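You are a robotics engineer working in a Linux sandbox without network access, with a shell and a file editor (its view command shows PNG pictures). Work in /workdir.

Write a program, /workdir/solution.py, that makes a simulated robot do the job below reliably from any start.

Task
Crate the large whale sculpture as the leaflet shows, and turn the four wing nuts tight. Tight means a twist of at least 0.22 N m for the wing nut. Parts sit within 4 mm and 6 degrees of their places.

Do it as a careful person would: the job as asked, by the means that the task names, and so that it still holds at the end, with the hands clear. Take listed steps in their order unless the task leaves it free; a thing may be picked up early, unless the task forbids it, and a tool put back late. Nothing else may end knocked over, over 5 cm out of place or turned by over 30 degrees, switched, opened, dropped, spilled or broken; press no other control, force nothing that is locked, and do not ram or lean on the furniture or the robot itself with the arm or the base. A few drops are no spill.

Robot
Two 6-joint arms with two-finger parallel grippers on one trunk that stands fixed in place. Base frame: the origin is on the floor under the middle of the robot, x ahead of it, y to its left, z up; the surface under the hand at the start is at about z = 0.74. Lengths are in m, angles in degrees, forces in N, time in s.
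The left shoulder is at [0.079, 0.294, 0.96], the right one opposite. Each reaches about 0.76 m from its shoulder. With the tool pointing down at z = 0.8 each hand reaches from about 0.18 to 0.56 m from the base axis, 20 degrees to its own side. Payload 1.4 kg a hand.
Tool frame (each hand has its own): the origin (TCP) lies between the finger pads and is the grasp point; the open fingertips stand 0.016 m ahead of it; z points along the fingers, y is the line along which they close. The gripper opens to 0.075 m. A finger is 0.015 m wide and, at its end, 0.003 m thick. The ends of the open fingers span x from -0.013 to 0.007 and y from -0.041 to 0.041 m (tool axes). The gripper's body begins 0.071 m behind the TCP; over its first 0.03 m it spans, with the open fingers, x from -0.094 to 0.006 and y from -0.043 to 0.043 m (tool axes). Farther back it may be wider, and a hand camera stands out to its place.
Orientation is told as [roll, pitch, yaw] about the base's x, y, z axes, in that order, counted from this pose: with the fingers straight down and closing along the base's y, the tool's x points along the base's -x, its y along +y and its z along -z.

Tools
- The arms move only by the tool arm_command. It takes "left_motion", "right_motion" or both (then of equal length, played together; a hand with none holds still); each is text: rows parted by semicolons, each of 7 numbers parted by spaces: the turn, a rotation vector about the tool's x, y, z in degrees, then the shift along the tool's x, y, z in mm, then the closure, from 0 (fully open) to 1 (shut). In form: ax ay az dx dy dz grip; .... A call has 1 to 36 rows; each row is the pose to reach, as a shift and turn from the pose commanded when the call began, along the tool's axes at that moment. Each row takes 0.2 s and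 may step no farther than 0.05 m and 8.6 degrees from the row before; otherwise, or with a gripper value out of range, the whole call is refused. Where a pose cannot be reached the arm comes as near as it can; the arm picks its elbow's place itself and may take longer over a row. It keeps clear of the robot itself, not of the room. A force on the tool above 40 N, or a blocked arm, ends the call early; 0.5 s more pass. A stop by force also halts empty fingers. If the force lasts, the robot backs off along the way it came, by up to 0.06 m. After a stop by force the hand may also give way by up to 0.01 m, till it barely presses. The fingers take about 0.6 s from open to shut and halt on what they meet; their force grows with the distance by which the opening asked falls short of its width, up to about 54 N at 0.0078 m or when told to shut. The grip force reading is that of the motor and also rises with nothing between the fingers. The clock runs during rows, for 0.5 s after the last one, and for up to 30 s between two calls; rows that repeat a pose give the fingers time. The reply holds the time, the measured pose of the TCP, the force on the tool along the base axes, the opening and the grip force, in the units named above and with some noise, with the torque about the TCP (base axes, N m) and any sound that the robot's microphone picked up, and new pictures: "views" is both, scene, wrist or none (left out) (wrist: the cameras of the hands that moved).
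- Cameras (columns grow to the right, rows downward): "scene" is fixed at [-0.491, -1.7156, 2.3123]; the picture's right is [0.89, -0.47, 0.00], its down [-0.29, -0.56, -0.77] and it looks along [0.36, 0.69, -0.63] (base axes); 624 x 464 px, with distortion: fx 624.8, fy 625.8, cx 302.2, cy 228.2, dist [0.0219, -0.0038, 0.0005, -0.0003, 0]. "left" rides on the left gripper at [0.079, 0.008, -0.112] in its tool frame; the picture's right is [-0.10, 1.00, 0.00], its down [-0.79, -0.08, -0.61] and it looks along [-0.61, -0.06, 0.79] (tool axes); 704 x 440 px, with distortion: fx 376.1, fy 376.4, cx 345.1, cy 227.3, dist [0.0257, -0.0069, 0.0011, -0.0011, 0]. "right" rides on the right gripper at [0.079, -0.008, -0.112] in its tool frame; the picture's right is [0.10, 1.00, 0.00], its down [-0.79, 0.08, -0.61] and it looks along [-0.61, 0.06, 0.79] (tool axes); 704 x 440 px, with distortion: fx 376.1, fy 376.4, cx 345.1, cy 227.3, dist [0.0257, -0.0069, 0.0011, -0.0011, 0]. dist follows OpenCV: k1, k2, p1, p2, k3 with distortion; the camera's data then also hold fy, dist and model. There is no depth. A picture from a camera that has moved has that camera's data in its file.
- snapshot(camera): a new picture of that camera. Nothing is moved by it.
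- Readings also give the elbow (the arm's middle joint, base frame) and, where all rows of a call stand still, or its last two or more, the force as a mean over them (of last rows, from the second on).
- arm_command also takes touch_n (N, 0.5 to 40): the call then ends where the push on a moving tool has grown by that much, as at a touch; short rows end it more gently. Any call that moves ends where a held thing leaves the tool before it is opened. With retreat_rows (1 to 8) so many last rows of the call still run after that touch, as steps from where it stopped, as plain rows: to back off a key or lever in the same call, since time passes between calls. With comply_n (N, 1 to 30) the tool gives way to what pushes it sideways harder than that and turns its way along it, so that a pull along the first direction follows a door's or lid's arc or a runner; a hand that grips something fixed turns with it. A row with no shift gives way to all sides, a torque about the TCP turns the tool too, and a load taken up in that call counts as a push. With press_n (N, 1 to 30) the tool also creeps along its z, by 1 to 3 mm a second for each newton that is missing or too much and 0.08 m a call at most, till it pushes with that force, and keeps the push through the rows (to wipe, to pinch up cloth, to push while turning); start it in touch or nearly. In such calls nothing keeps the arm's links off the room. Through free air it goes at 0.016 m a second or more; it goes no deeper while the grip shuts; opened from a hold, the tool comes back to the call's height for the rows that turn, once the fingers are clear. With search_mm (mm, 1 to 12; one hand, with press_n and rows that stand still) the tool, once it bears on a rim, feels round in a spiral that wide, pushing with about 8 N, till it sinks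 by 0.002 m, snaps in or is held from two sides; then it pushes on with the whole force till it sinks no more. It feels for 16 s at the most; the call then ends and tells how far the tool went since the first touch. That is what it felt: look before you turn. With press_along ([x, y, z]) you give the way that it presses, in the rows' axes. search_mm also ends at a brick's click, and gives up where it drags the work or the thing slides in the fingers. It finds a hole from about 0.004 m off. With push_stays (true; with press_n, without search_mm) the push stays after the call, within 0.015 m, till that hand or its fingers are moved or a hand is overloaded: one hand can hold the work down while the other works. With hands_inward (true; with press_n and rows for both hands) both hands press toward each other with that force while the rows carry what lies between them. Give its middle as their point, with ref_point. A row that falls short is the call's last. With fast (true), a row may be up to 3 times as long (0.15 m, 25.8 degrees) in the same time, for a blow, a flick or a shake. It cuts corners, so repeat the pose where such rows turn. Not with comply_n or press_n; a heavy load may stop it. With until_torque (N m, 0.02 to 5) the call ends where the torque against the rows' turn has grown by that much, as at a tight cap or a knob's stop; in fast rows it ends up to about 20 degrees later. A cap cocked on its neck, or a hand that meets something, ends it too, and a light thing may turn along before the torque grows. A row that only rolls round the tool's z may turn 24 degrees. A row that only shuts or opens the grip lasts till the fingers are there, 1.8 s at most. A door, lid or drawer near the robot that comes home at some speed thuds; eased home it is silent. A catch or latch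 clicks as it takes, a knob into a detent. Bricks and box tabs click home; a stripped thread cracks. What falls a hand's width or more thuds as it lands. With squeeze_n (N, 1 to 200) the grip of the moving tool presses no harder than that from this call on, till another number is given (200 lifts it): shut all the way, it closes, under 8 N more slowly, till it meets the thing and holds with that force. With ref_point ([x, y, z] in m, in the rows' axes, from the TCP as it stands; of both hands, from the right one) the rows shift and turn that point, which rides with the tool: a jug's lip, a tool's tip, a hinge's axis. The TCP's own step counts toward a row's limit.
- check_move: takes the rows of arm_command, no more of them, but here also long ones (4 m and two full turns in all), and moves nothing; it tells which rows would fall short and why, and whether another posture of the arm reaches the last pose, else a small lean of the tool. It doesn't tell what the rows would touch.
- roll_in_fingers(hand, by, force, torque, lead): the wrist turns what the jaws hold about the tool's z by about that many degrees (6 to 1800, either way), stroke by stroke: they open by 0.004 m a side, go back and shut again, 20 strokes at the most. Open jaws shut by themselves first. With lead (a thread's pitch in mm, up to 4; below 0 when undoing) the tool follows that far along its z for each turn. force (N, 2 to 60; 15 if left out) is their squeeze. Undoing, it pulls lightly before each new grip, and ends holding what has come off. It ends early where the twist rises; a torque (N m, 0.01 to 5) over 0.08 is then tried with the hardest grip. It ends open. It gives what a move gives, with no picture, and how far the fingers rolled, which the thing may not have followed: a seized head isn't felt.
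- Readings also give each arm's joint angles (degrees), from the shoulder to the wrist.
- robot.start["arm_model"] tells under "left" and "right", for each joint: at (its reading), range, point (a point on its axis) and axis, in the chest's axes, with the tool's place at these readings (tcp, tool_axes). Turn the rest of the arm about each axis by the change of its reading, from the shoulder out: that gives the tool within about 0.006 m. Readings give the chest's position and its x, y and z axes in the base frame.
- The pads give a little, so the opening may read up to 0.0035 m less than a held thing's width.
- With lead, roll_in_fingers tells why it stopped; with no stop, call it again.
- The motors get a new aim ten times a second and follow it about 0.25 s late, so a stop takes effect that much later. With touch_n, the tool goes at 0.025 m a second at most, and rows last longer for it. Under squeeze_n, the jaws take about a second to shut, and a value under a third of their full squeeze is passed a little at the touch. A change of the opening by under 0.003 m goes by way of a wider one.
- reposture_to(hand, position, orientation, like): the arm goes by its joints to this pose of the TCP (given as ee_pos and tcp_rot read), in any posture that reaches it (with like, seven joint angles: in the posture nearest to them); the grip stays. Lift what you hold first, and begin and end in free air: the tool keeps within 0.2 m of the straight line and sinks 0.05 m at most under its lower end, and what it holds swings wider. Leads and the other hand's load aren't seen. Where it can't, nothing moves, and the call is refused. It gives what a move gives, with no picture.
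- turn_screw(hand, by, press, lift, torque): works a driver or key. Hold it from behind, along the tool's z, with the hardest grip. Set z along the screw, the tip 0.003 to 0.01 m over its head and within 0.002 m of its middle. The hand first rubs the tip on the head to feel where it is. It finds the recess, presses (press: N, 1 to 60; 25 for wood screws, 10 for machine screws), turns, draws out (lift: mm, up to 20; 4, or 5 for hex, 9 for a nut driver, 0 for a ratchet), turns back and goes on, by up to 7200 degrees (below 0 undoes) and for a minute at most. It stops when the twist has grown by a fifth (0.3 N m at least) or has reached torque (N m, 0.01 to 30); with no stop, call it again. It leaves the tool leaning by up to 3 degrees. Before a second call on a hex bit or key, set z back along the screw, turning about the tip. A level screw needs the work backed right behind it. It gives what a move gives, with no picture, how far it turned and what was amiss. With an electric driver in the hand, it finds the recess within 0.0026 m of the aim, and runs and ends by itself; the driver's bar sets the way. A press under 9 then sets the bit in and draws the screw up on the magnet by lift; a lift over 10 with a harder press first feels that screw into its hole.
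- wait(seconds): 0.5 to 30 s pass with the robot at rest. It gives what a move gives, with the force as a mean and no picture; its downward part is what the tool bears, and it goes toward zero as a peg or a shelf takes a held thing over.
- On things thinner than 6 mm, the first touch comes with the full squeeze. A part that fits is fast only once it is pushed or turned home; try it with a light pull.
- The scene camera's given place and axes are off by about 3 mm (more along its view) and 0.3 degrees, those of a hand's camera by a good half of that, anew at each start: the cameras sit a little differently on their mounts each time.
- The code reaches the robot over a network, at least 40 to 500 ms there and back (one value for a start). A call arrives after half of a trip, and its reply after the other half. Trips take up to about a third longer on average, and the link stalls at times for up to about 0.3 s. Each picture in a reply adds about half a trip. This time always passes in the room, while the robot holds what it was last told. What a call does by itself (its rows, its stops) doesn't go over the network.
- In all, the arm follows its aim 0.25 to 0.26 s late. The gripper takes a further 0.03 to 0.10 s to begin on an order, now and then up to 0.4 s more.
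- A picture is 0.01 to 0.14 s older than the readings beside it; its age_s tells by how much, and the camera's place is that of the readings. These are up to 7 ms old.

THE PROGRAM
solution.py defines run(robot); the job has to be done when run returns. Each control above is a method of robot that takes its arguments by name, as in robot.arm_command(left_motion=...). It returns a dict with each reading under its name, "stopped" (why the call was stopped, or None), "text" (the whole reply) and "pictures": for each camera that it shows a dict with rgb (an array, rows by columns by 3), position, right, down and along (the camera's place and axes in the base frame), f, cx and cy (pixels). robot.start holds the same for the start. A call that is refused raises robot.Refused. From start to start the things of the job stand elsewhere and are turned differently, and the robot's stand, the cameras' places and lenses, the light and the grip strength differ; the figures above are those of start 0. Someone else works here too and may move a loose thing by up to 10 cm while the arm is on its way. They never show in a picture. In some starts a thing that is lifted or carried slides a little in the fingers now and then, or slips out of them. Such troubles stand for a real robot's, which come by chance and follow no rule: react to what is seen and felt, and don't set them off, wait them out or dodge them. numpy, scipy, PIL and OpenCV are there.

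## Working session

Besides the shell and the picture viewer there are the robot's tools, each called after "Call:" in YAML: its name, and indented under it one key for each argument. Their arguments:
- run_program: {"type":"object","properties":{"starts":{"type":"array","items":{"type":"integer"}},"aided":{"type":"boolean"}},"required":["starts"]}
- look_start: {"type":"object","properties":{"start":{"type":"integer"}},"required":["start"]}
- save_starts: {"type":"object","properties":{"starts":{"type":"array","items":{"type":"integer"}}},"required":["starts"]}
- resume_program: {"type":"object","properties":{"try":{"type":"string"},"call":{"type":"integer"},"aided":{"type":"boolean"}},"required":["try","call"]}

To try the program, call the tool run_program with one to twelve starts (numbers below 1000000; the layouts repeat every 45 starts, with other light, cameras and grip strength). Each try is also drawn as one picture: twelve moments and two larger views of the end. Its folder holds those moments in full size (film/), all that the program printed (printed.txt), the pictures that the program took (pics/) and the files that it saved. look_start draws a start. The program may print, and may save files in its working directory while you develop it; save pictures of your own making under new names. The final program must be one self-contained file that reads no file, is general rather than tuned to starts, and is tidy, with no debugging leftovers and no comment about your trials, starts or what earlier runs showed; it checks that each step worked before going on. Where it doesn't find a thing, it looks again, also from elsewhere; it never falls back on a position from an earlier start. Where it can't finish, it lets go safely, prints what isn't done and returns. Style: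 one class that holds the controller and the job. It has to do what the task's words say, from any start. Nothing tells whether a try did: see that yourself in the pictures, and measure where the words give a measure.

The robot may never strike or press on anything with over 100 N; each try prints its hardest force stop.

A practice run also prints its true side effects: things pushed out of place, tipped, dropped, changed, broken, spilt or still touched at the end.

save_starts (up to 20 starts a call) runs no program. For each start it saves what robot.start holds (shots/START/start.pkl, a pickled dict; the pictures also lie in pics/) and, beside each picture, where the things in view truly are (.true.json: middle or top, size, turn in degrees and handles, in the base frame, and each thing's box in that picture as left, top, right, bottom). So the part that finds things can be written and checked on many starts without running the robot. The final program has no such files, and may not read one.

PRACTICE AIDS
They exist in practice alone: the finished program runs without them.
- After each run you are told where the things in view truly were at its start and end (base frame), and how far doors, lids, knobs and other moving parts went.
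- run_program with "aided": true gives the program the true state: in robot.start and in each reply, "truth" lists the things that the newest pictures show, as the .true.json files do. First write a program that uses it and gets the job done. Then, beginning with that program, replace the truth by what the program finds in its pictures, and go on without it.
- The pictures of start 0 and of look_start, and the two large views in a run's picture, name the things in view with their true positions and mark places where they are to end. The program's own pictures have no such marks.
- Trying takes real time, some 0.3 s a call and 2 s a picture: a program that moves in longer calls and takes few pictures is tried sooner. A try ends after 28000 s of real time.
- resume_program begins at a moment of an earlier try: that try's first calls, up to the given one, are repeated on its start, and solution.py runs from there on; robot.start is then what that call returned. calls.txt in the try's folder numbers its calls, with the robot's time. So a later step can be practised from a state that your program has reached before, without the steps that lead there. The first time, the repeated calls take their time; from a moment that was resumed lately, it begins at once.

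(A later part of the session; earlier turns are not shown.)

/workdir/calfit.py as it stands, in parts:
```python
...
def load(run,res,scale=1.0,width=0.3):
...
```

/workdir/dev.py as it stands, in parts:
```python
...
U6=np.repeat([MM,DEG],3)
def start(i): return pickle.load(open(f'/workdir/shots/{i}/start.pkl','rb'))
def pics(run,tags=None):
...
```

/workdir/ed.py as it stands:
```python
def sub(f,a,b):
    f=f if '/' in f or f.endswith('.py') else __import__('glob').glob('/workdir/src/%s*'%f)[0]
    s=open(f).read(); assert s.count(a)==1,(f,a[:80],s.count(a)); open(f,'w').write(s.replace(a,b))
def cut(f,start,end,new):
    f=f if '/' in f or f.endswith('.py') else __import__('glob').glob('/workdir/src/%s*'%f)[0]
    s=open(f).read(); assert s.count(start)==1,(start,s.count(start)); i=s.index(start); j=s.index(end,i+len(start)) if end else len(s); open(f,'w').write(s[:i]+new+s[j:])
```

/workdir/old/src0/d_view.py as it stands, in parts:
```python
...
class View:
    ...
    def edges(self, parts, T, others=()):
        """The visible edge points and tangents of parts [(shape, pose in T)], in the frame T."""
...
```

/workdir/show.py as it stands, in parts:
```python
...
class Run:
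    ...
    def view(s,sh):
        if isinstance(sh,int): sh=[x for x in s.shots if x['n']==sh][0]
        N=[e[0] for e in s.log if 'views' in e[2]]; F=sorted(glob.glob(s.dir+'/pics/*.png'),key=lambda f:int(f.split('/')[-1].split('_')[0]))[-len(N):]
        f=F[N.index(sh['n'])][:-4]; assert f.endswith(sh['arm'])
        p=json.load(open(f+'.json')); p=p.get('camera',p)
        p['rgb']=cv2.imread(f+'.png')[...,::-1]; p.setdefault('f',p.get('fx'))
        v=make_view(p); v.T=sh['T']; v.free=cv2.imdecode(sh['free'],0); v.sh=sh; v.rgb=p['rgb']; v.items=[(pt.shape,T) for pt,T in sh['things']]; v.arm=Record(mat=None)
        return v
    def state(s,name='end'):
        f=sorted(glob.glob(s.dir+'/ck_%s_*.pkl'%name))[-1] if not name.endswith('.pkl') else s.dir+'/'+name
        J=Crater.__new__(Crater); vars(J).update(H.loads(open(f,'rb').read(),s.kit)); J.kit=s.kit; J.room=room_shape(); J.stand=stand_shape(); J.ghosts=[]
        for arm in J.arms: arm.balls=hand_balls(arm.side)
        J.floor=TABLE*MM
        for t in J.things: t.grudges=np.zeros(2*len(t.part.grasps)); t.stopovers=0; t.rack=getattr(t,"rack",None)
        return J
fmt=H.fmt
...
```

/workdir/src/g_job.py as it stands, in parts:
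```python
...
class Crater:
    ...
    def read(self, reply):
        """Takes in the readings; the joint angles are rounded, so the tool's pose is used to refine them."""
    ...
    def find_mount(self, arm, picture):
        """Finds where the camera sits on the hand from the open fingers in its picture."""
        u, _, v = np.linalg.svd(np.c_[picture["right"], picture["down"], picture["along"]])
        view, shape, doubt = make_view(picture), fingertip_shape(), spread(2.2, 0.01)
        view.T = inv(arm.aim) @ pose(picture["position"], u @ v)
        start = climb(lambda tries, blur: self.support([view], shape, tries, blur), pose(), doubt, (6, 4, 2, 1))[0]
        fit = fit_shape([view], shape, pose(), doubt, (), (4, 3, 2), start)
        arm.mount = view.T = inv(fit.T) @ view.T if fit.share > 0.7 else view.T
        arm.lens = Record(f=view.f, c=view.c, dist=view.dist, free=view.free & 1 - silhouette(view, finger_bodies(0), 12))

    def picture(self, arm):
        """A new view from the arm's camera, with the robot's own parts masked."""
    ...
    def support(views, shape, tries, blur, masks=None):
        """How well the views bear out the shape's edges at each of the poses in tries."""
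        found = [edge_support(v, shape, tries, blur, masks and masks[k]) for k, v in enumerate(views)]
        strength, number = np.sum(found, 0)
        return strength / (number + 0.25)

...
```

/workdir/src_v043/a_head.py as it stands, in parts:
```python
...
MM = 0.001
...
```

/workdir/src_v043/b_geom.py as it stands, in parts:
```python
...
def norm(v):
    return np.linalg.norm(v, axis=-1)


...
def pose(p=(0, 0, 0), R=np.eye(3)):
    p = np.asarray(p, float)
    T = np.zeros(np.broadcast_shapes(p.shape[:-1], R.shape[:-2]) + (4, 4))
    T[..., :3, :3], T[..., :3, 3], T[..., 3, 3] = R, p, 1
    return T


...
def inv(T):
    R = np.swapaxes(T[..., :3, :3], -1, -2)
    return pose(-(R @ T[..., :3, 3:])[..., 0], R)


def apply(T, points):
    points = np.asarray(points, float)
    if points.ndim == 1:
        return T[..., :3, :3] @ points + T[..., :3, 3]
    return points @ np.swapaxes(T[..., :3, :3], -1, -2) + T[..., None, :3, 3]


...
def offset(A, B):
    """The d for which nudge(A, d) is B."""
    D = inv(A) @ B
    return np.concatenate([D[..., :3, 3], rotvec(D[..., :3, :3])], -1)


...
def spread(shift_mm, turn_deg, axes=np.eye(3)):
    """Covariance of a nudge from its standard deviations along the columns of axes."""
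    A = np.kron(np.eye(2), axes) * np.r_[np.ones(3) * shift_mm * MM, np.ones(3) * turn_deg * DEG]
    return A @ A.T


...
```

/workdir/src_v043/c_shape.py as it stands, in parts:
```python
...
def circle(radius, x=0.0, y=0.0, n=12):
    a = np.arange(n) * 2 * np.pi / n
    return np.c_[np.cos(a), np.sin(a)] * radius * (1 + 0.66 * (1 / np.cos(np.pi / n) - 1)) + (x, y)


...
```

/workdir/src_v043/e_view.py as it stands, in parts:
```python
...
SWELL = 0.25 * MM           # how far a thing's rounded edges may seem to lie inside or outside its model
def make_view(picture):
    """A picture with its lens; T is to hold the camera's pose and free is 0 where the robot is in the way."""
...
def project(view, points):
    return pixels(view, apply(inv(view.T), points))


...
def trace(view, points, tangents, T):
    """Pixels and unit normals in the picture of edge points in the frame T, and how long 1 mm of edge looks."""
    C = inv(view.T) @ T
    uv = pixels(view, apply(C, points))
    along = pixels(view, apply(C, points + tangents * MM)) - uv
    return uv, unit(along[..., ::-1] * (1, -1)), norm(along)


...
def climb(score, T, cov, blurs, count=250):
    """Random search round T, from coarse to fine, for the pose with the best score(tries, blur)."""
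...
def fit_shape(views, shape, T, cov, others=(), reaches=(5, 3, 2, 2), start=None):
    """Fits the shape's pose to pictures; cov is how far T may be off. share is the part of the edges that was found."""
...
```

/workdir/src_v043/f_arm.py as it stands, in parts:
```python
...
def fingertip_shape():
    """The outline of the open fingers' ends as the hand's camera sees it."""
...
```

```bash
cd /workdir; cat > q.py <<'E'
from show import *
import sys
for d in sorted(glob.glob('runs/04[13]_*')):
    R=Run(d[5:]); J=R.state('survey')
    s=d[5:]
    for arm in J.arms:
        p=json.load(open(sorted(glob.glob(d+'/pics/*_%s.json'%arm.name))[0])); p=p.get('camera',p)
        s+='  '+arm.name[0]+fmt(arm.mount)
    print(s)
E
python q.py; python show.py 043_start169 743,751 2 1.6 200,130,520,400
```

```text
041_start126  l(81.0 6.5 -112.8|-37.8 0.0 95.7)  r(79.9 -7.8 -111.6|-37.8 0.0 84.5)
041_start127  l(79.1 6.5 -113.7|-37.6 0.0 95.6)  r(81.6 -6.1 -111.4|-37.7 0.1 84.4)
041_start128  l(80.2 8.4 -113.0|-37.8 0.0 95.6)  r(78.3 -7.2 -112.2|-37.8 0.0 84.4)
041_start129  l(79.4 8.3 -113.1|-37.7 -0.0 95.6)  r(80.8 -7.1 -111.7|-37.7 -0.1 84.4)
041_start130  l(80.8 7.9 -112.5|-37.7 -0.1 95.6)  r(78.2 -7.8 -112.2|-37.7 -0.1 84.4)
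041_start131  l(77.2 7.6 -113.2|-37.7 0.0 95.6)  r(79.7 -8.0 -112.0|-37.8 0.1 84.5)
041_start132  l(80.8 8.2 -112.8|-37.7 -0.1 95.5)  r(79.8 -8.0 -112.4|-37.7 -0.0 84.3)
041_start133  l(77.9 8.6 -113.6|-37.7 -0.0 95.5)  r(79.3 -6.6 -112.2|-37.7 -0.0 84.3)
041_start134  l(78.0 8.1 -113.3|-37.7 0.0 95.7)  r(78.9 -5.8 -112.0|-37.7 0.1 84.5)
041_start160  l(79.2 9.3 -112.7|-37.8 0.0 95.7)  r(81.3 -9.1 -111.3|-37.7 0.0 84.4)
041_start165  l(80.0 8.1 -112.6|-37.8 -0.1 95.5)  r(80.2 -8.2 -111.2|-37.8 -0.1 84.4)
041_start170  l(78.7 7.2 -113.2|-37.8 -0.1 95.6)  r(79.3 -6.7 -111.8|-37.7 -0.1 84.4)
043_start137  l(77.6 7.8 -113.5|-37.6 -0.0 95.7)  r(78.1 -7.0 -111.4|-37.6 -0.0 84.5)
043_start147  l(79.2 6.3 -113.6|-37.7 0.0 95.6)  r(78.0 -6.9 -111.8|-37.7 0.0 84.4)
043_start151  l(80.7 8.8 -113.1|-37.8 0.1 95.6)  r(78.0 -7.4 -112.2|-37.8 0.1 84.4)
043_start153  l(80.0 7.6 -112.3|-37.7 0.0 95.6)  r(79.5 -7.1 -111.9|-37.7 0.1 84.4)
043_start162  l(78.3 8.5 -113.6|-37.8 -0.0 95.6)  r(79.5 -7.3 -112.6|-37.8 0.0 84.4)
043_start169  l(78.1 8.5 -113.1|-37.7 0.0 95.6)  r(79.3 -7.6 -112.0|-37.7 -0.0 84.4)
043_start171  l(80.3 7.8 -113.8|-37.7 -0.0 95.6)  r(79.5 -6.4 -111.8|-37.8 0.0 84.3)
043_start172  l(78.0 8.5 -113.3|-37.8 -0.1 95.7)  r(79.0 -6.5 -112.0|-37.8 -0.1 84.5)
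043_start173  l(81.8 6.2 -112.5|-37.7 0.1 95.5)  r(82.0 -9.1 -111.8|-37.8 0.1 84.3)
043_start179  l(79.9 8.3 -112.7|-37.7 -0.0 95.5)  r(79.0 -7.0 -112.4|-37.7 -0.0 84.4)
043_start205  l(80.6 6.9 -113.0|-37.8 0.0 95.6)  r(81.0 -9.4 -111.0|-37.8 0.0 84.4)
043_start215  l(78.2 8.6 -113.7|-37.8 0.0 95.6)  r(81.3 -7.0 -111.5|-37.8 -0.0 84.5)
```

View /workdir/tmp/a.png

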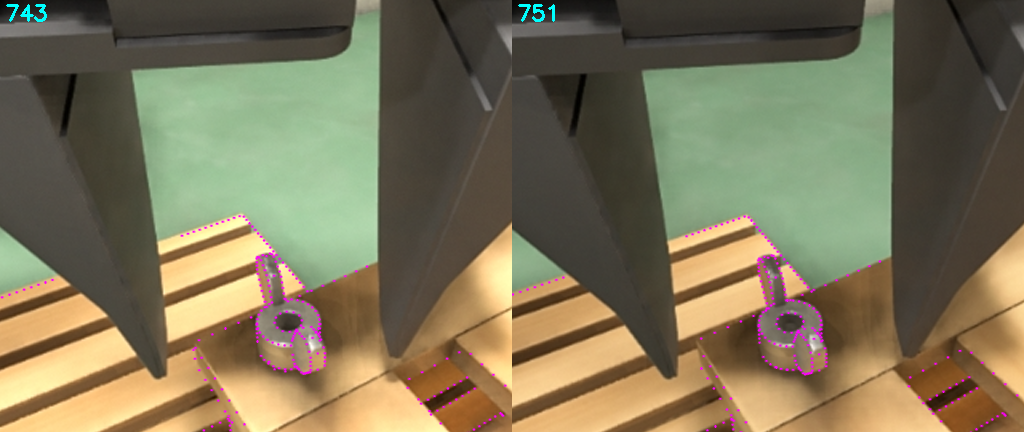

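```bash
cd /workdir; grep -n "def fingertip_shape" -A14 src/f_arm.py; grep -n "def finger_bodies" -A10 src/f_arm.py; cat > q.py <<'E'
from show import *
import re
ims=[]
for name,k in (('043_start169',1),('043_start179',3),('043_start172',0),('043_start153',3)):
    R=Run(name)
    L=open(f'runs/{name}/trace.txt').read().split('STROKE')[k+1].split('\n')
    ns=[int(l[1:].split()[0]) for l in L if 'track' in l and ' nut ' in l]
    n=ns[2]; v=R.view(n); sh=v.sh; T=sh['T']@inv(sh['mount'])
    nut=min([T_ for p,T_ in sh['things'] if p.name=='nut'],key=lambda X:norm(X[:3,3]-T[:3,3]))
    print(name,L[0],n,'w',sh['width'],'nut in tool',fmt(inv(T)@nut))
    im=np.ascontiguousarray(v.rgb.copy()); S=3
    im=cv2.resize(im,None,fx=S,fy=S,interpolation=cv2.INTER_CUBIC)
    for s in (1,-1):
        for p in ((6.5,0,16),(-5,0,16),(6.5,3,16),(6.5,0,6)):
            P=apply(T,np.array([[p[0]*MM,s*(sh['width']/2+p[1]*MM),p[2]*MM]])); u=project(v,P)[0]
            cv2.circle(im,tuple(((u+0.5)*S).astype(int)),3,(255,0,0),-1)
    ims.append(cv2.rotate(im[130*S:290*S,200*S:520*S],cv2.ROTATE_180)[...,::-1])
cv2.imwrite('tmp/a.png',np.vstack([np.hstack(ims[:2]),np.hstack(ims[2:])])[::1,::1])
E
python q.py; python -c "
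import cv2;a=cv2.imread('/workdir/tmp/a.png');cv2.imwrite('/workdir/tmp/a.png',cv2.resize(a,None,fx=.7,fy=.7,interpolation=cv2.INTER_AREA))"
```

```text
125:def fingertip_shape():
126-    """The outline of the open fingers' ends as the hand's camera sees it."""
127-    pieces = block(rectangle(100, 90, -45), -86, -80)
128-    for s in (1, -1):
129-        line = np.array([(7, 44.6, -10), (6.5, 40.3, 16.5), (6.5, 37.5, 16), (-4.5, 37.5, 16), (-27, 37.5, -10)]) * (1, s, 1)
130-        pieces += [piece for a, b in zip(line, line[1:]) for piece in edge(a, b, EX, -EZ)]
131-    return make_shape(pieces, 1.5)
132-
133-
134-def tool_turn(heading, tilt, yaw=0.0):
135-    """The tool's axes when it leans by tilt toward the heading and is rolled by yaw; all in degrees."""
136-    return turn(EZ * heading * DEG) @ turn(EY * -tilt * DEG) @ turn(EZ * yaw * DEG) * (-1, 1, -1)
137-
138-
139-def lookouts(side):
114:def finger_bodies(width):
115-    """The corners of the convex pieces of the fingers and of the gripper's body, in the tool's frame."""
116-    pieces = ([(6.5, 16, 0, 3), (-5, 16, 0, 3), (-29, -10, 0.5, 7), (7, -10, 0.5, 7)],
117-              [(7, -10, 0.5, 7), (-29, -10, 0.5, 7), (-55, -36, 1.5, 17), (-55, -61, 2, 25), (8.5, -61, 2, 25), (8, -51, 2, 25)],
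118-              [(-55, -36, 1.5, 17), (-96, -51, 2, 25), (-96, -61, 2, 25), (-55, -61, 2, 25)])
119-    bodies = [np.array([(x, s * (width / MM / 2 + y), z) for x, z, *faces in piece for y in faces]) * MM
120-              for piece in pieces for s in (1, -1)]
121-    return bodies + [np.array([(x, y, z) for x in (7, -97) for y in (-half, half) for z in levels]) * MM
122-                     for half, levels in ((43, (-71, -86)), (37, (-61, -71)))]
123-
124-
043_start169  left (-63.0 118.0 106.9|0.0 0.0 39.0) 165 tilt 10 747 w 0.0519 nut in tool (0.3 0.0 20.2|-177.4 -9.0 163.9)
043_start179  left (-63.0 118.0 106.9|0.0 0.0 -128.5) 165 tilt 5 880 w 0.052 nut in tool (-2.1 -2.5 18.5|-177.7 -4.5 141.5)
043_start172  left (63.0 118.0 106.9|0.0 0.0 -18.1) 150 tilt 45 540 w 0.0518 nut in tool (8.9 -3.2 17.8|-153.3 -37.3 140.0)
043_start153  left (-63.0 118.0 106.9|0.0 0.0 -129.7) 165 tilt 5 851 w 0.0517 nut in tool (-2.5 0.5 19.6|-177.7 -3.9 141.8)
```

View /workdir/tmp/a.png

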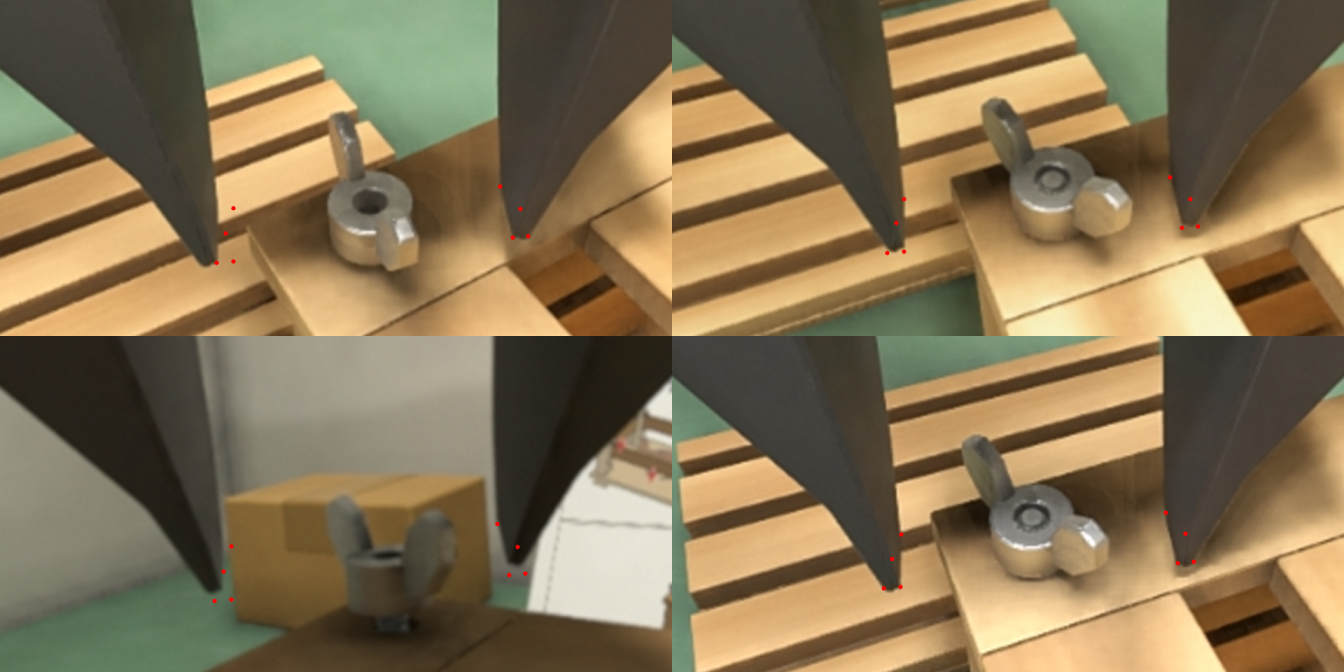

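```bash
cd /workdir; cat > q.py <<'E'
from show import *
import re
for name in sys.argv[1:]:
  R=Run(name); ims=[]
  shots=[s for s in R.shots if s['arm']=='left']
  op=[s for s in shots if s['width']>0.024]
  pick=[shots[0]]+[op[int(k)] for k in np.linspace(0,len(op)*0.55,11)]
  for sh in pick:
    v=R.view(sh); T=sh['T']@inv(sh['mount'])
    im=np.ascontiguousarray(v.rgb.copy()); S=2
    im=cv2.resize(im,None,fx=S,fy=S,interpolation=cv2.INTER_CUBIC)
    for s in (1,-1):
        for p in ((6.5,0,16),(-5,0,16),(6.5,3,16),(6.5,0,6)):
            P=apply(T,np.array([[p[0]*MM,s*(sh['width']/2+p[1]*MM),p[2]*MM]])); u=project(v,P)[0]
            cv2.circle(im,tuple(((u+0.5)*S).astype(int)),2,(255,0,0),-1)
    im=np.ascontiguousarray(cv2.rotate(im[150*S:250*S,215*S:475*S],cv2.ROTATE_180)[...,::-1])
    cv2.putText(im,'%d w%.1f'%(sh['n'],sh['width']/MM),(5,190),0,0.6,(255,255,0),2); ims.append(im)
  cv2.imwrite('tmp/a.png',np.vstack([np.hstack(ims[k:k+3]) for k in range(0,12,3)]))
E
python q.py 043_start169; grep -n "STOPPED.*left hand.*limit\|STOPPED.*blocked\|SOUND" runs/043_start169/trace.txt runs/043_start172/trace.txt | cut -c1-150 | head; cat runs/043_start169/pics/$(ls runs/043_start169/pics | grep left.json | head -1)
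```

```text
{"position": [0.1733, 0.4833, 1.0811], "right": [0.096, 0.9953, 0.0096], "down": [0.7889, -0.0819, 0.6091], "along": [0.6071, -0.0509, -0.793], "f": 376.1, "cx": 345.1, "cy": 227.3, "fy": 376.4, "dist": [0.0257, -0.0069, 0.0011, -0.0011, 0], "model": "radial", "age_s": 0.016}
```

View /workdir/tmp/a.png

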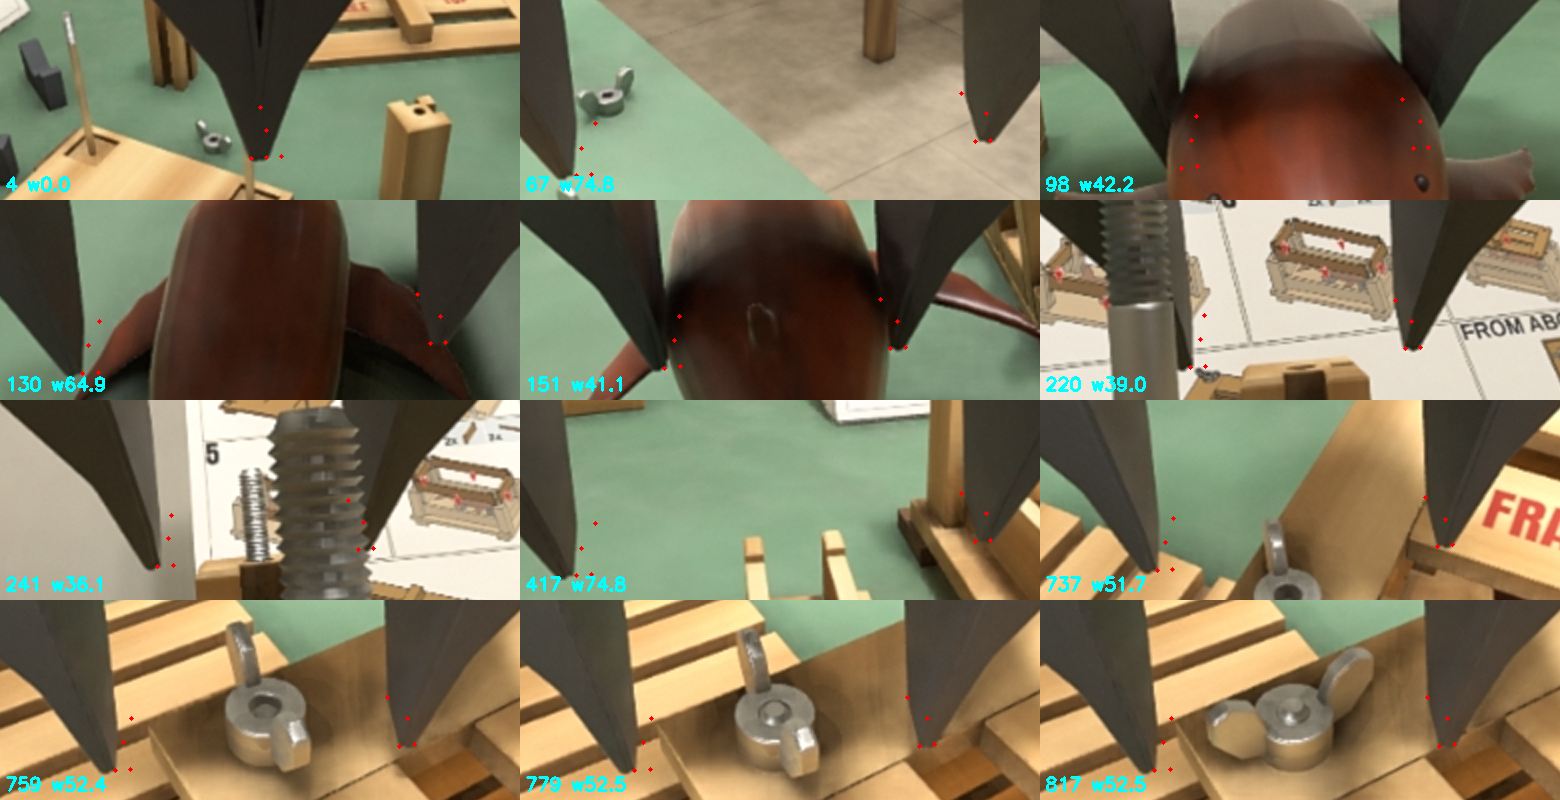

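```bash
cd /workdir; cat > q.py <<'E'
from show import *
def load(f):
    p=json.load(open(f+'.json')); p=p.get('camera',p); p['rgb']=cv2.imread(f+'.png')[...,::-1].copy(); return p
for d in sorted(glob.glob('runs/04[013]_*')):
    R=Run(d[5:]); J=R.state('survey'); s=d[5:]
    for k,arm in enumerate(J.arms):
        fs=sorted(glob.glob(d+'/pics/*_%s.png'%arm.name)); 
        p=load(fs[0][:-4])
        view,shape,doubt=make_view(p),fingertip_shape(),spread(2.2,0.01)
        view.T=arm.mount
        f=fit_shape([view],shape,pose(),doubt,(),(2,2))
        nominal=np.array([79,8*(1-2*k),-112])*MM
        e=arm.mount[:3,:3].T@(arm.mount[:3,3]-nominal)/MM
        s+='  %s %s share %.2f seen %.0f'%(arm.name[0],e.round(1),f.share,f.seen)
    print(s,os.path.basename(fs[0]))
E
python q.py; grep -n "def fit_shape" -A42 src/e_view.py; grep -n "^def climb" -A22 src/e_view.py
```

```text
040_start114  l [ 0.1  1.6 -0.6] share 0.58 seen 83  r [ 1.1  0.3 -0.3] share 0.60 seen 83 000_right.png
040_start115  l [ 1.1  1.3 -1.2] share 0.68 seen 82  r [0.8 1.4 1.3] share 0.82 seen 84 000_right.png
040_start116  l [-0.9 -0.8 -1.7] share 0.77 seen 82  r [-0.  -1.2 -0.7] share 0.98 seen 83 000_right.png
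040_start117  l [-1.4  0.9 -1.2] share 0.37 seen 82  r [2.2 0.5 0.8] share 0.76 seen 84 000_right.png
040_start118  l [ 0.5  0.3 -1.4] share 0.52 seen 82  r [-1.1 -1.4 -0. ] share 0.68 seen 84 000_right.png
040_start119  l [-1.2  0.3 -2.1] share 0.23 seen 82  r [ 0.  -0.5 -0.3] share 0.86 seen 83 000_right.png
040_start120  l [-1.1 -0.6 -1.6] share 0.94 seen 82  r [1.2 0.2 0.7] share 0.63 seen 84 000_right.png
040_start121  l [-1.5 -1.  -2.2] share 0.94 seen 82  r [-0.8  0.4 -0.2] share 0.60 seen 83 000_right.png
040_start122  l [-0.6 -0.  -1.1] share 0.94 seen 83  r [1.  0.6 0.7] share 0.96 seen 84 000_right.png
040_start123  l [ 0.7  0.8 -1.5] share 0.27 seen 82  r [ 0.4 -0.3 -0.5] share 0.65 seen 83 000_right.png
040_start124  l [ 0.5  0.5 -1.6] share 0.24 seen 82  r [-1.2 -0.3  0.6] share 0.81 seen 84 000_right.png
040_start125  l [-1.9 -0.3 -1.2] share 0.94 seen 82  r [-1.7  0.1  0.5] share 0.63 seen 84 000_right.png
041_start126  l [-1.7 -0.9 -1.8] share 0.90 seen 82  r [ 0.3 -0.9 -0.2] share 0.76 seen 83 000_right.png
041_start127  l [-1.5  1.1 -1.3] share 0.61 seen 82  r [ 2.2 -2.2 -1. ] share 0.69 seen 83 000_right.png
041_start128  l [ 0.3 -0.3 -1.5] share 0.73 seen 82  r [0.7 0.7 0.3] share 0.45 seen 83 000_right.png
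041_start129  l [ 0.2  0.3 -1.1] share 0.92 seen 83  r [ 1.  -1.5 -0.7] share 0.95 seen 83 000_right.png
041_start130  l [-0.2 -1.1 -1.5] share 0.95 seen 83  r [0.1 0.8 0.3] share 0.59 seen 83 000_right.png
041_start131  l [-0.2  2.2  0.1] share 0.81 seen 83  r [ 0.1 -0.5 -0.4] share 0.91 seen 83 000_right.png
041_start132  l [ 0.  -1.  -1.7] share 0.71 seen 82  r [ 0.1 -0.4 -0.8] share 0.51 seen 83 000_right.png
041_start133  l [ 0.7  1.8 -0.7] share 0.59 seen 82  r [ 1.4  0.  -0.2] share 0.33 seen 83 000_right.png
041_start134  l [ 0.2  1.6 -0.4] share 0.64 seen 82  r [2.2 0.3 0.2] share 0.96 seen 83 000_right.png
041_start160  l [ 1.2  0.2 -0.7] share 0.99 seen 83  r [-0.9 -2.3 -0.9] share 0.79 seen 83 000_right.png
041_start165  l [-0.  -0.5 -1.1] share 0.87 seen 83  r [-0.1 -1.5 -0.2] share 0.74 seen 84 000_right.png
041_start170  l [-0.8  1.  -0.8] share 0.52 seen 82  r [ 1.3 -0.3  0.1] share 0.89 seen 84 000_right.png
043_start137  l [-0.1  2.  -0.3] share 0.88 seen 83  r [0.9 0.4 1. ] share 0.89 seen 84 000_right.png
043_start147  l [-1.7  1.  -1.3] share 0.36 seen 82  r [1.  0.7 0.8] share 0.95 seen 84 000_right.png
043_start151  l [ 0.6 -0.8 -2. ] share 0.98 seen 82  r [0.5 0.9 0.5] share 0.43 seen 83 000_right.png
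043_start153  l [-0.5 -0.5 -0.8] share 0.77 seen 83  r [ 0.9 -0.4 -0.2] share 0.88 seen 83 000_right.png
043_start162  l [ 0.6  1.5 -0.9] share 0.46 seen 82  r [ 0.7  0.  -0.7] share 0.39 seen 83 000_right.png
043_start169  l [ 0.5  1.4 -0.4] share 0.59 seen 83  r [ 0.4 -0.2 -0.2] share 0.91 seen 83 000_right.png
043_start171  l [-0.3  0.  -2.2] share 0.59 seen 82  r [ 1.7 -0.4 -0. ] share 0.98 seen 83 000_right.png
043_start172  l [ 0.6  1.6 -0.5] share 0.41 seen 82  r [1.5 0.1 0.1] share 0.49 seen 83 000_right.png
043_start173  l [-2.  -1.8 -2. ] share 0.83 seen 82  r [-0.8 -2.6 -1.7] share 0.89 seen 83 000_right.png
043_start179  l [ 0.2 -0.3 -1.1] share 0.93 seen 83  r [ 1.   0.3 -0.3] share 0.50 seen 83 000_right.png
043_start205  l [-1.2 -0.5 -1.7] share 0.77 seen 82  r [-1.2 -2.3 -0.5] share 0.80 seen 84 000_right.png
043_start215  l [ 0.7  1.6 -0.9] share 0.43 seen 82  r [ 1.2 -2.1 -0.9] share 0.82 seen 83 000_right.png
142:def fit_shape(views, shape, T, cov, others=(), reaches=(5, 3, 2, 2), start=None):
143-    """Fits the shape's pose to pictures; cov is how far T may be off. share is the part of the edges that was found."""
144-    prior, now = np.linalg.inv(cov), T if start is None else start
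145-    for reach in reaches:
146-        matches = []
147-        for view in views:
148-            points, tangents = visible_edges(view, shape, now, others)
149-            if len(points) >= 6:
150-                uv, normals, length = trace(view, points, tangents, now)
151-                gap, weight = nearest_edges(view, uv, normals, reach)
152-                size = np.minimum(length * shape.pitch / 4, 1)
153-                matches.append((view, points, normals, uv + normals * gap[:, None], weight, size))
154-        if not matches:
155-            return Record(T=T, info=np.zeros((6, 6)), share=0.0, seen=0.0)
156-        weight, size = (np.concatenate([m[k] for m in matches]) for k in (4, 5))
157-        outward = (np.vstack([m[1] for m in matches]) - shape.middle) / shape.half
158-        for _ in range(4):
159-            miss = np.concatenate([((found - project(v, apply(now, p))) * n).sum(1) for v, p, n, found, *_ in matches])
160-            J = np.vstack([pixel_jacobian(v, p, n, now) for v, p, n, *_ in matches])
161-            J = np.c_[J, miss, J[:, :3] * outward * SWELL]
162-            A = J.T @ (J * (size * weight / (1 + (miss / (0.3 * reach)) ** 2) ** 2)[:, None])
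163-            A = A[:7, :7] - A[:7, 7:] @ np.linalg.solve(A[7:, 7:] + np.eye(3), A[7:, :7])
164-            info = A[:6, :6]
165-            now = nudge(now, np.linalg.solve(info + prior, A[:6, 6] - prior @ offset(T, now)))
166-    good = (np.abs(miss) < 1.2) * np.minimum(weight * 2, 1)
167-    return Record(T=now, info=info, share=(good * size).sum() / size.sum(), seen=size.sum())
168-
169-
170-def tints(view):
171-    """Red and blue against green, as logarithms, and the brightness."""
172-    image = np.log(cv2.GaussianBlur(view.smooth, (0, 0), 1.0) + 6)
173-    return image[..., 0] - image[..., 1], image[..., 2] - image[..., 1], image[..., 1]
107:def climb(score, T, cov, blurs, count=250):
108-    """Random search round T, from coarse to fine, for the pose with the best score(tries, blur)."""
109-    rng, best = np.random.default_rng(0), 0.0
110-    for blur in blurs:
111-        steps = rng.standard_normal((count, 6)) @ np.linalg.cholesky(cov + 1e-14 * np.eye(6)).T
112-        steps[0] = 0
113-        scores = score(nudge(T, steps), blur)
114-        elite = steps[np.argsort(-scores)[:count // 12]]
115-        T, best, cov = nudge(T, elite[0]), scores.max(), 0.6 * np.cov(elite.T) + 0.12 * cov
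116-    return T, best
117-
118-
119-def nearest_edges(view, uv, normals, reach):
120-    """For each pixel, the offset along its normal of the most fitting edge, and that edge's weight."""
121-    steps = np.arange(-reach - 1.5, reach + 1.6, 0.5)
122-    line = uv[:, None] + normals[:, None] * steps[:, None]
123-    side = normals[:, None, ::-1] * (1, -1)
124-    profile = sum(sample(view.smooth, line + k * side) for k in (-1.2, 0, 1.2)) / 3
125-    slope = norm(profile[:, 2:] - profile[:, :-2])
126-    strength = slope[:, 1:-1] * 10 / np.sqrt(profile[:, 2:-2].mean(2) + 10)
127-    peak = (slope[:, 1:-1] >= slope[:, :-2]) & (slope[:, 1:-1] > slope[:, 2:])
128-    weight = peak * view.free[cells(view, line[:, 2:-2])] * strength ** 2 / (strength ** 2 + 36)
129-    best, k = (weight * np.exp(-(steps[2:-2] / reach) ** 2)).argmax(1), np.arange(len(uv))
```

```bash
cd /workdir; ls shots | head -3; ls shots | wc -l; cat > q.py <<'E'
from show import *
ims=[]
for k,d in enumerate(sorted(glob.glob('shots/*'),key=lambda s:int(s.split('/')[1]))[:14]):
    st=pickle.load(open(d+'/start.pkl','rb')); J=Crater(Record(start=st)); s=d
    for a,arm in enumerate(J.arms):
        p=st['pictures'][arm.name]
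        u,_,v=np.linalg.svd(np.c_[p["right"],p["down"],p["along"]]); given=inv(arm.aim)@pose(p['position'],u@v)
        view,shape,doubt=make_view(p),fingertip_shape(),spread(2.2,0.01); view.T=arm.mount
        f=fit_shape([view],shape,pose(),doubt,(),(2,2))
        s+='  %s given %s fit %s %.2f w%.1f'%(arm.name[0],fmt(given),(offset(given,arm.mount)[:3]/MM).round(1),f.share,arm.width/MM)
        if f.share<0.7 and len(ims)<4 or f.share>0.93 and len(ims) in (4,5):
            S=3; im=cv2.resize(np.ascontiguousarray(p['rgb']),None,fx=S,fy=S,interpolation=cv2.INTER_CUBIC)
            for u_ in project(view,shape.edges[:,:3]): cv2.circle(im,tuple(((u_+0.5)*S).astype(int)),1,(255,0,0),-1)
            im=np.ascontiguousarray(cv2.rotate(im[160*S:300*S,210*S:480*S],cv2.ROTATE_180)[...,::-1]); cv2.putText(im,d+arm.name+'%.2f'%f.share,(200,30),0,0.8,(255,255,0),2); ims.append(im)
    print(s)
ims+=[0*ims[0]]*(6-len(ims))
cv2.imwrite('tmp/a.png',np.vstack([np.hstack(ims[k:k+2]) for k in range(0,6,2)]))
E
python q.py
```

```text
0
1
10
48
shots/0  l given (78.9 6.5 -113.5|-37.7 -0.0 95.6) fit [0. 0. 0.] 0.23 w75.0  r given (78.3 -8.1 -112.3|-37.7 -0.0 84.5) fit [0. 0. 0.] 0.56 w75.1
shots/1  l given (79.9 7.5 -113.3|-37.7 -0.1 95.6) fit [ 1.5 -0.5 -0.1] 0.83 w75.2  r given (79.4 -8.4 -112.3|-37.8 -0.1 84.4) fit [ 0.6 -0.9 -0.5] 0.70 w74.9
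shots/2  l given (79.7 8.3 -113.3|-37.8 0.0 95.6) fit [0. 0. 0.] 0.54 w74.7  r given (79.5 -8.0 -112.4|-37.8 -0.0 84.4) fit [0. 0. 0.] 0.40 w75.0
shots/3  l given (79.6 7.1 -113.5|-37.7 0.1 95.6) fit [ 1.9 -1.3 -0.4] 0.85 w75.1  r given (78.8 -8.3 -112.4|-37.7 0.1 84.4) fit [-1.4 -1.6 -0.9] 0.80 w75.1
shots/4  l given (78.7 8.6 -113.3|-37.8 0.0 95.6) fit [-0.8 -0.8 -0. ] 0.86 w74.9  r given (79.6 -7.3 -112.4|-37.8 0.0 84.4) fit [0. 0. 0.] 0.52 w75.1
shots/5  l given (77.9 7.4 -113.3|-37.7 -0.0 95.7) fit [ 1.7 -1.5 -0.4] 0.64 w75.1  r given (78.7 -7.0 -112.4|-37.8 -0.0 84.5) fit [ 1.7 -1.4 -0.7] 0.96 w75.0
shots/6  l given (79.7 7.0 -113.4|-37.8 -0.1 95.6) fit [0. 0. 0.] 0.51 w75.1  r given (78.7 -8.4 -112.4|-37.8 -0.1 84.5) fit [0. 0. 0.] 0.47 w75.0
shots/7  l given (78.5 6.7 -113.4|-37.7 -0.0 95.6) fit [0. 0. 0.] 0.30 w75.1  r given (78.0 -7.6 -112.4|-37.8 -0.0 84.4) fit [-0.4 -2.6 -0.9] 0.72 w75.0
shots/8  l given (80.7 8.4 -113.0|-37.7 -0.1 95.6) fit [-0.4  0.9  1.8] 0.66 w75.1  r given (79.7 -8.3 -112.6|-37.7 -0.1 84.4) fit [2.4 0.2 0.9] 0.87 w75.1
shots/9  l given (77.9 8.5 -113.4|-37.7 -0.0 95.7) fit [-0.7 -1.4 -0.5] 0.97 w74.9  r given (79.2 -6.7 -112.1|-37.7 -0.0 84.5) fit [-0.2 -0.5  0. ] 0.81 w74.9
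shots/10  l given (79.7 7.2 -113.5|-37.7 0.0 95.7) fit [ 0.5 -0.6 -0. ] 0.88 w75.1  r given (78.7 -8.6 -112.2|-37.7 0.0 84.5) fit [0. 0. 0.] 0.58 w74.9
shots/11  l given (79.1 6.6 -113.5|-37.7 0.0 95.6) fit [ 2.3 -0.3  0.1] 0.85 w75.0  r given (78.2 -8.2 -112.1|-37.7 -0.0 84.4) fit [ 0.8 -0.2  1. ] 0.79 w75.1
shots/12  l given (78.4 8.7 -113.5|-37.7 0.0 95.6) fit [0. 0. 0.] 0.59 w75.1  r given (80.8 -7.4 -111.4|-37.8 0.1 84.4) fit [0. 0. 0.] 0.46 w75.1
shots/13  l given (79.7 8.1 -113.5|-37.8 -0.0 95.5) fit [0. 0. 0.] 0.26 w74.9  r given (79.6 -8.5 -112.1|-37.7 0.0 84.4) fit [ 0.6 -0.7  0.4] 0.94 w75.1
```

View /workdir/tmp/a.png

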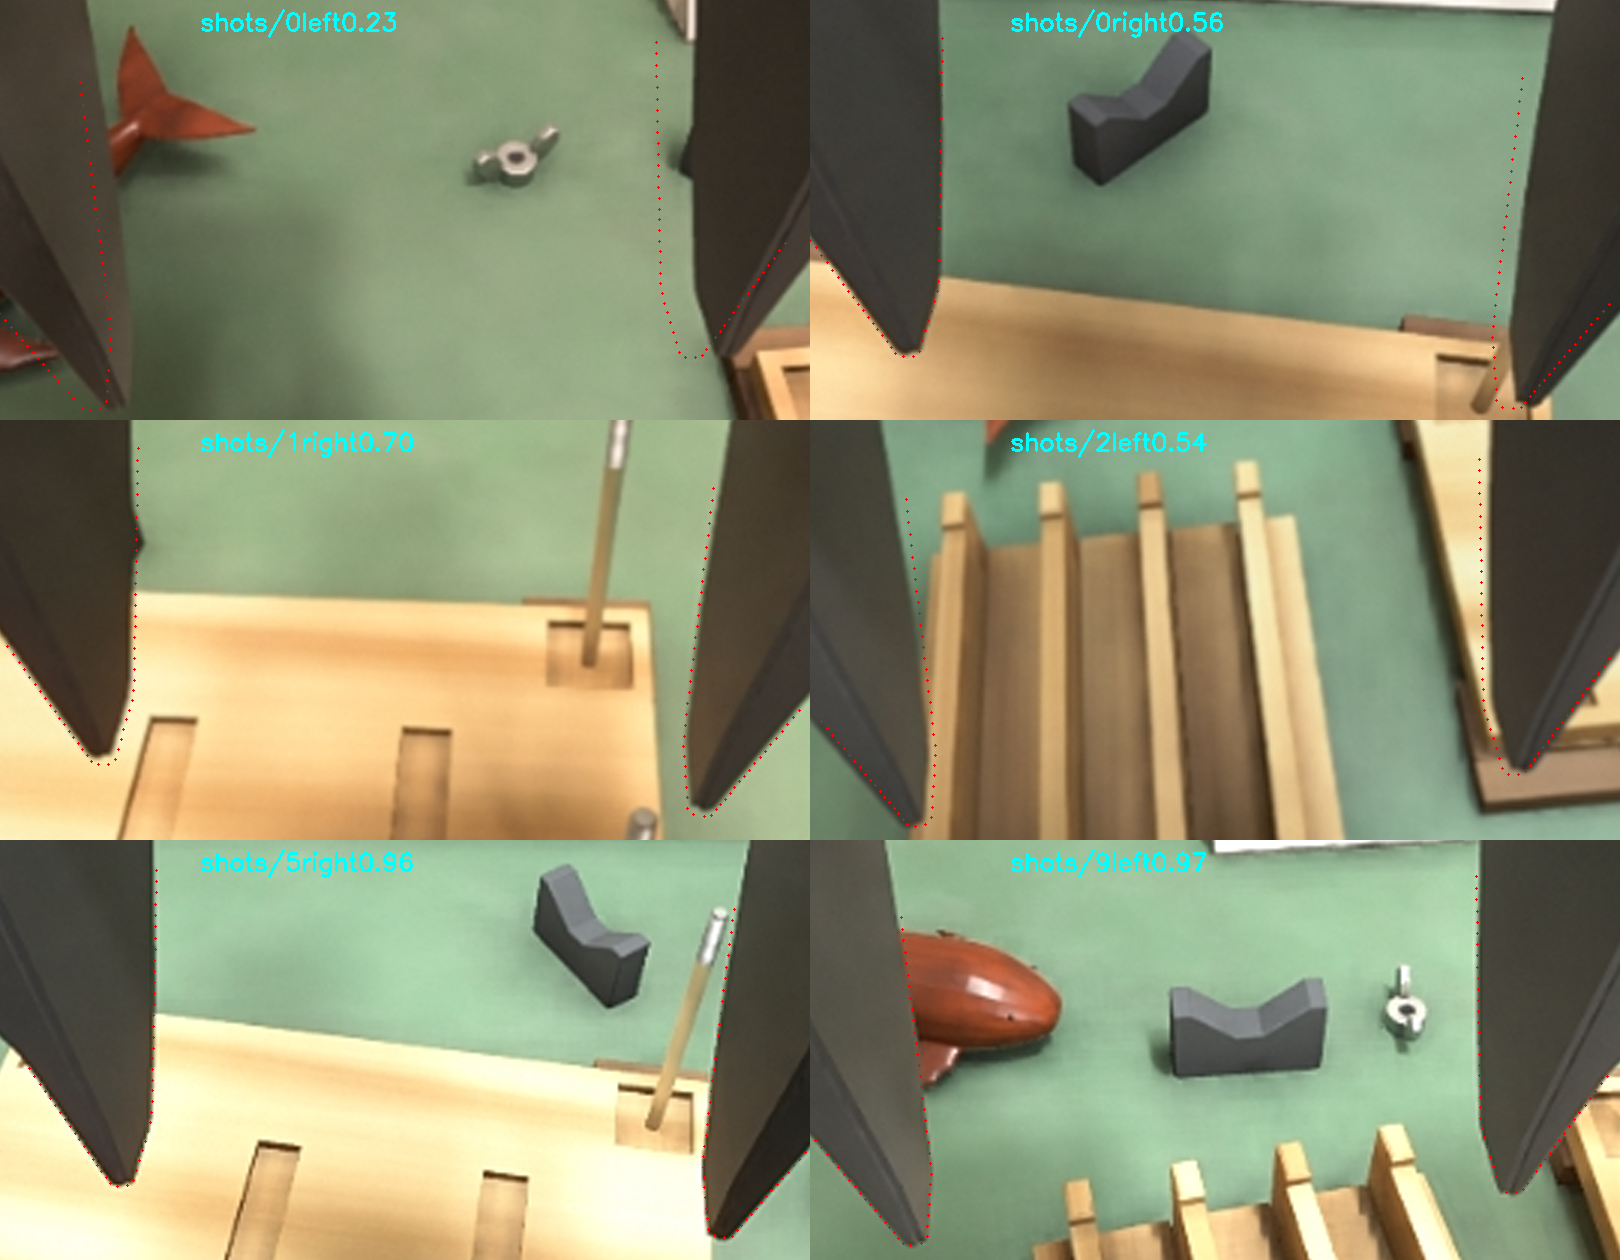

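```bash
cd /workdir; grep -n "SWELL" src/*.py; python - <<'E'
from ed import *
sub('e_','reaches=(5, 3, 2, 2), start=None):\n    """Fits the shape\'s pose to pictures; cov is how far T may be off. share is the part of the edges that was found."""',
 'reaches=(5, 3, 2, 2), start=None, swell=SWELL):\n    """Fits the shape\'s pose to pictures; cov is how far T may be off, swell how far the shape\'s size may be.\n    share is the part of the edges that was found."""')
sub('e_','outward * SWELL','outward * swell')
cut('g_','''        view, shape, doubt = make_view(picture), fingertip_shape()''','''        arm.lens =''','''        view, shape, doubt = make_view(picture), fingertip_shape(), spread(np.array([2.5, 2.5, 3]), 0.01)
        view.T = inv(arm.aim) @ pose(picture["position"], u @ v)
        starts = [climb(lambda tries, blur: self.support([view], shape, tries, blur), pose(), doubt * size, blurs)[0]
                  for size in (1, 3) for blurs in ((8, 6, 4, 2, 1), (4, 2, 1))]
        fit = max((fit_shape([view], shape, pose(), doubt, (), (4, 3, 2, 2), start, 0.0) for start in starts), key=lambda f: f.share)
        arm.mount = view.T = inv(fit.T) @ view.T if fit.share > 0.6 else view.T
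''')
E
cat > q.py <<'E'
from show import *
ims=[];E={0:[],1:[]}
for k,d in enumerate(sorted(glob.glob('shots/*'),key=lambda s:int(s.split('/')[1]))):
    st=pickle.load(open(d+'/start.pkl','rb')); J=Crater(Record(start=st)); s=d
    for a,arm in enumerate(J.arms):
        p=st['pictures'][arm.name]
        u,_,v=np.linalg.svd(np.c_[p["right"],p["down"],p["along"]]); given=inv(arm.aim)@pose(p['position'],u@v)
        view,shape,doubt=make_view(p),fingertip_shape(),spread(2.2,0.01); view.T=arm.mount
        f=fit_shape([view],shape,pose(),doubt,(),(2,2),None,0.0)
        e=offset(given,arm.mount)[:3]/MM; E[a].append(np.r_[e,f.share])
        if f.share<0.85: print(d,arm.name,e.round(1),'%.2f'%f.share)
        ims.append((f.share,d,arm.name,p['rgb'],project(view,shape.edges[:,:3])))
for a in E: print(np.mean(E[a],0),np.std(E[a],0),np.abs(E[a]).max(0))
out=[]
for sh,d,n,rgb,uv in sorted(ims,key=lambda x:x[0])[:6]:
    S=3; im=cv2.resize(np.ascontiguousarray(rgb),None,fx=S,fy=S,interpolation=cv2.INTER_CUBIC)
    for u_ in uv: cv2.circle(im,tuple(((u_+0.5)*S).astype(int)),1,(255,0,0),-1)
    im=np.ascontiguousarray(cv2.rotate(im[160*S:280*S,210*S:480*S],cv2.ROTATE_180)[...,::-1]); cv2.putText(im,d+n+'%.2f'%sh,(200,30),0,0.8,(255,255,0),2); out.append(im)
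cv2.imwrite('tmp/a.png',np.vstack([np.hstack(out[k:k+2]) for k in range(0,6,2)]))
E
time python q.py
```

```text
src/e_view.py:5:SWELL = 0.25 * MM           # how far a thing's rounded edges may seem to lie inside or outside its model
src/e_view.py:161:            J = np.c_[J, miss, J[:, :3] * outward * SWELL]
[ 0.03 -1.47  1.08  0.94] [1.46 1.21 2.18 0.03] [3.74 4.03 5.89 0.99]
[ 0.32 -0.85  0.67  0.95] [1.12 1.21 2.09 0.02] [2.73 2.96 5.67 0.99]
real	0m31.491s
user	0m30.242s
sys	0m0.682s
```

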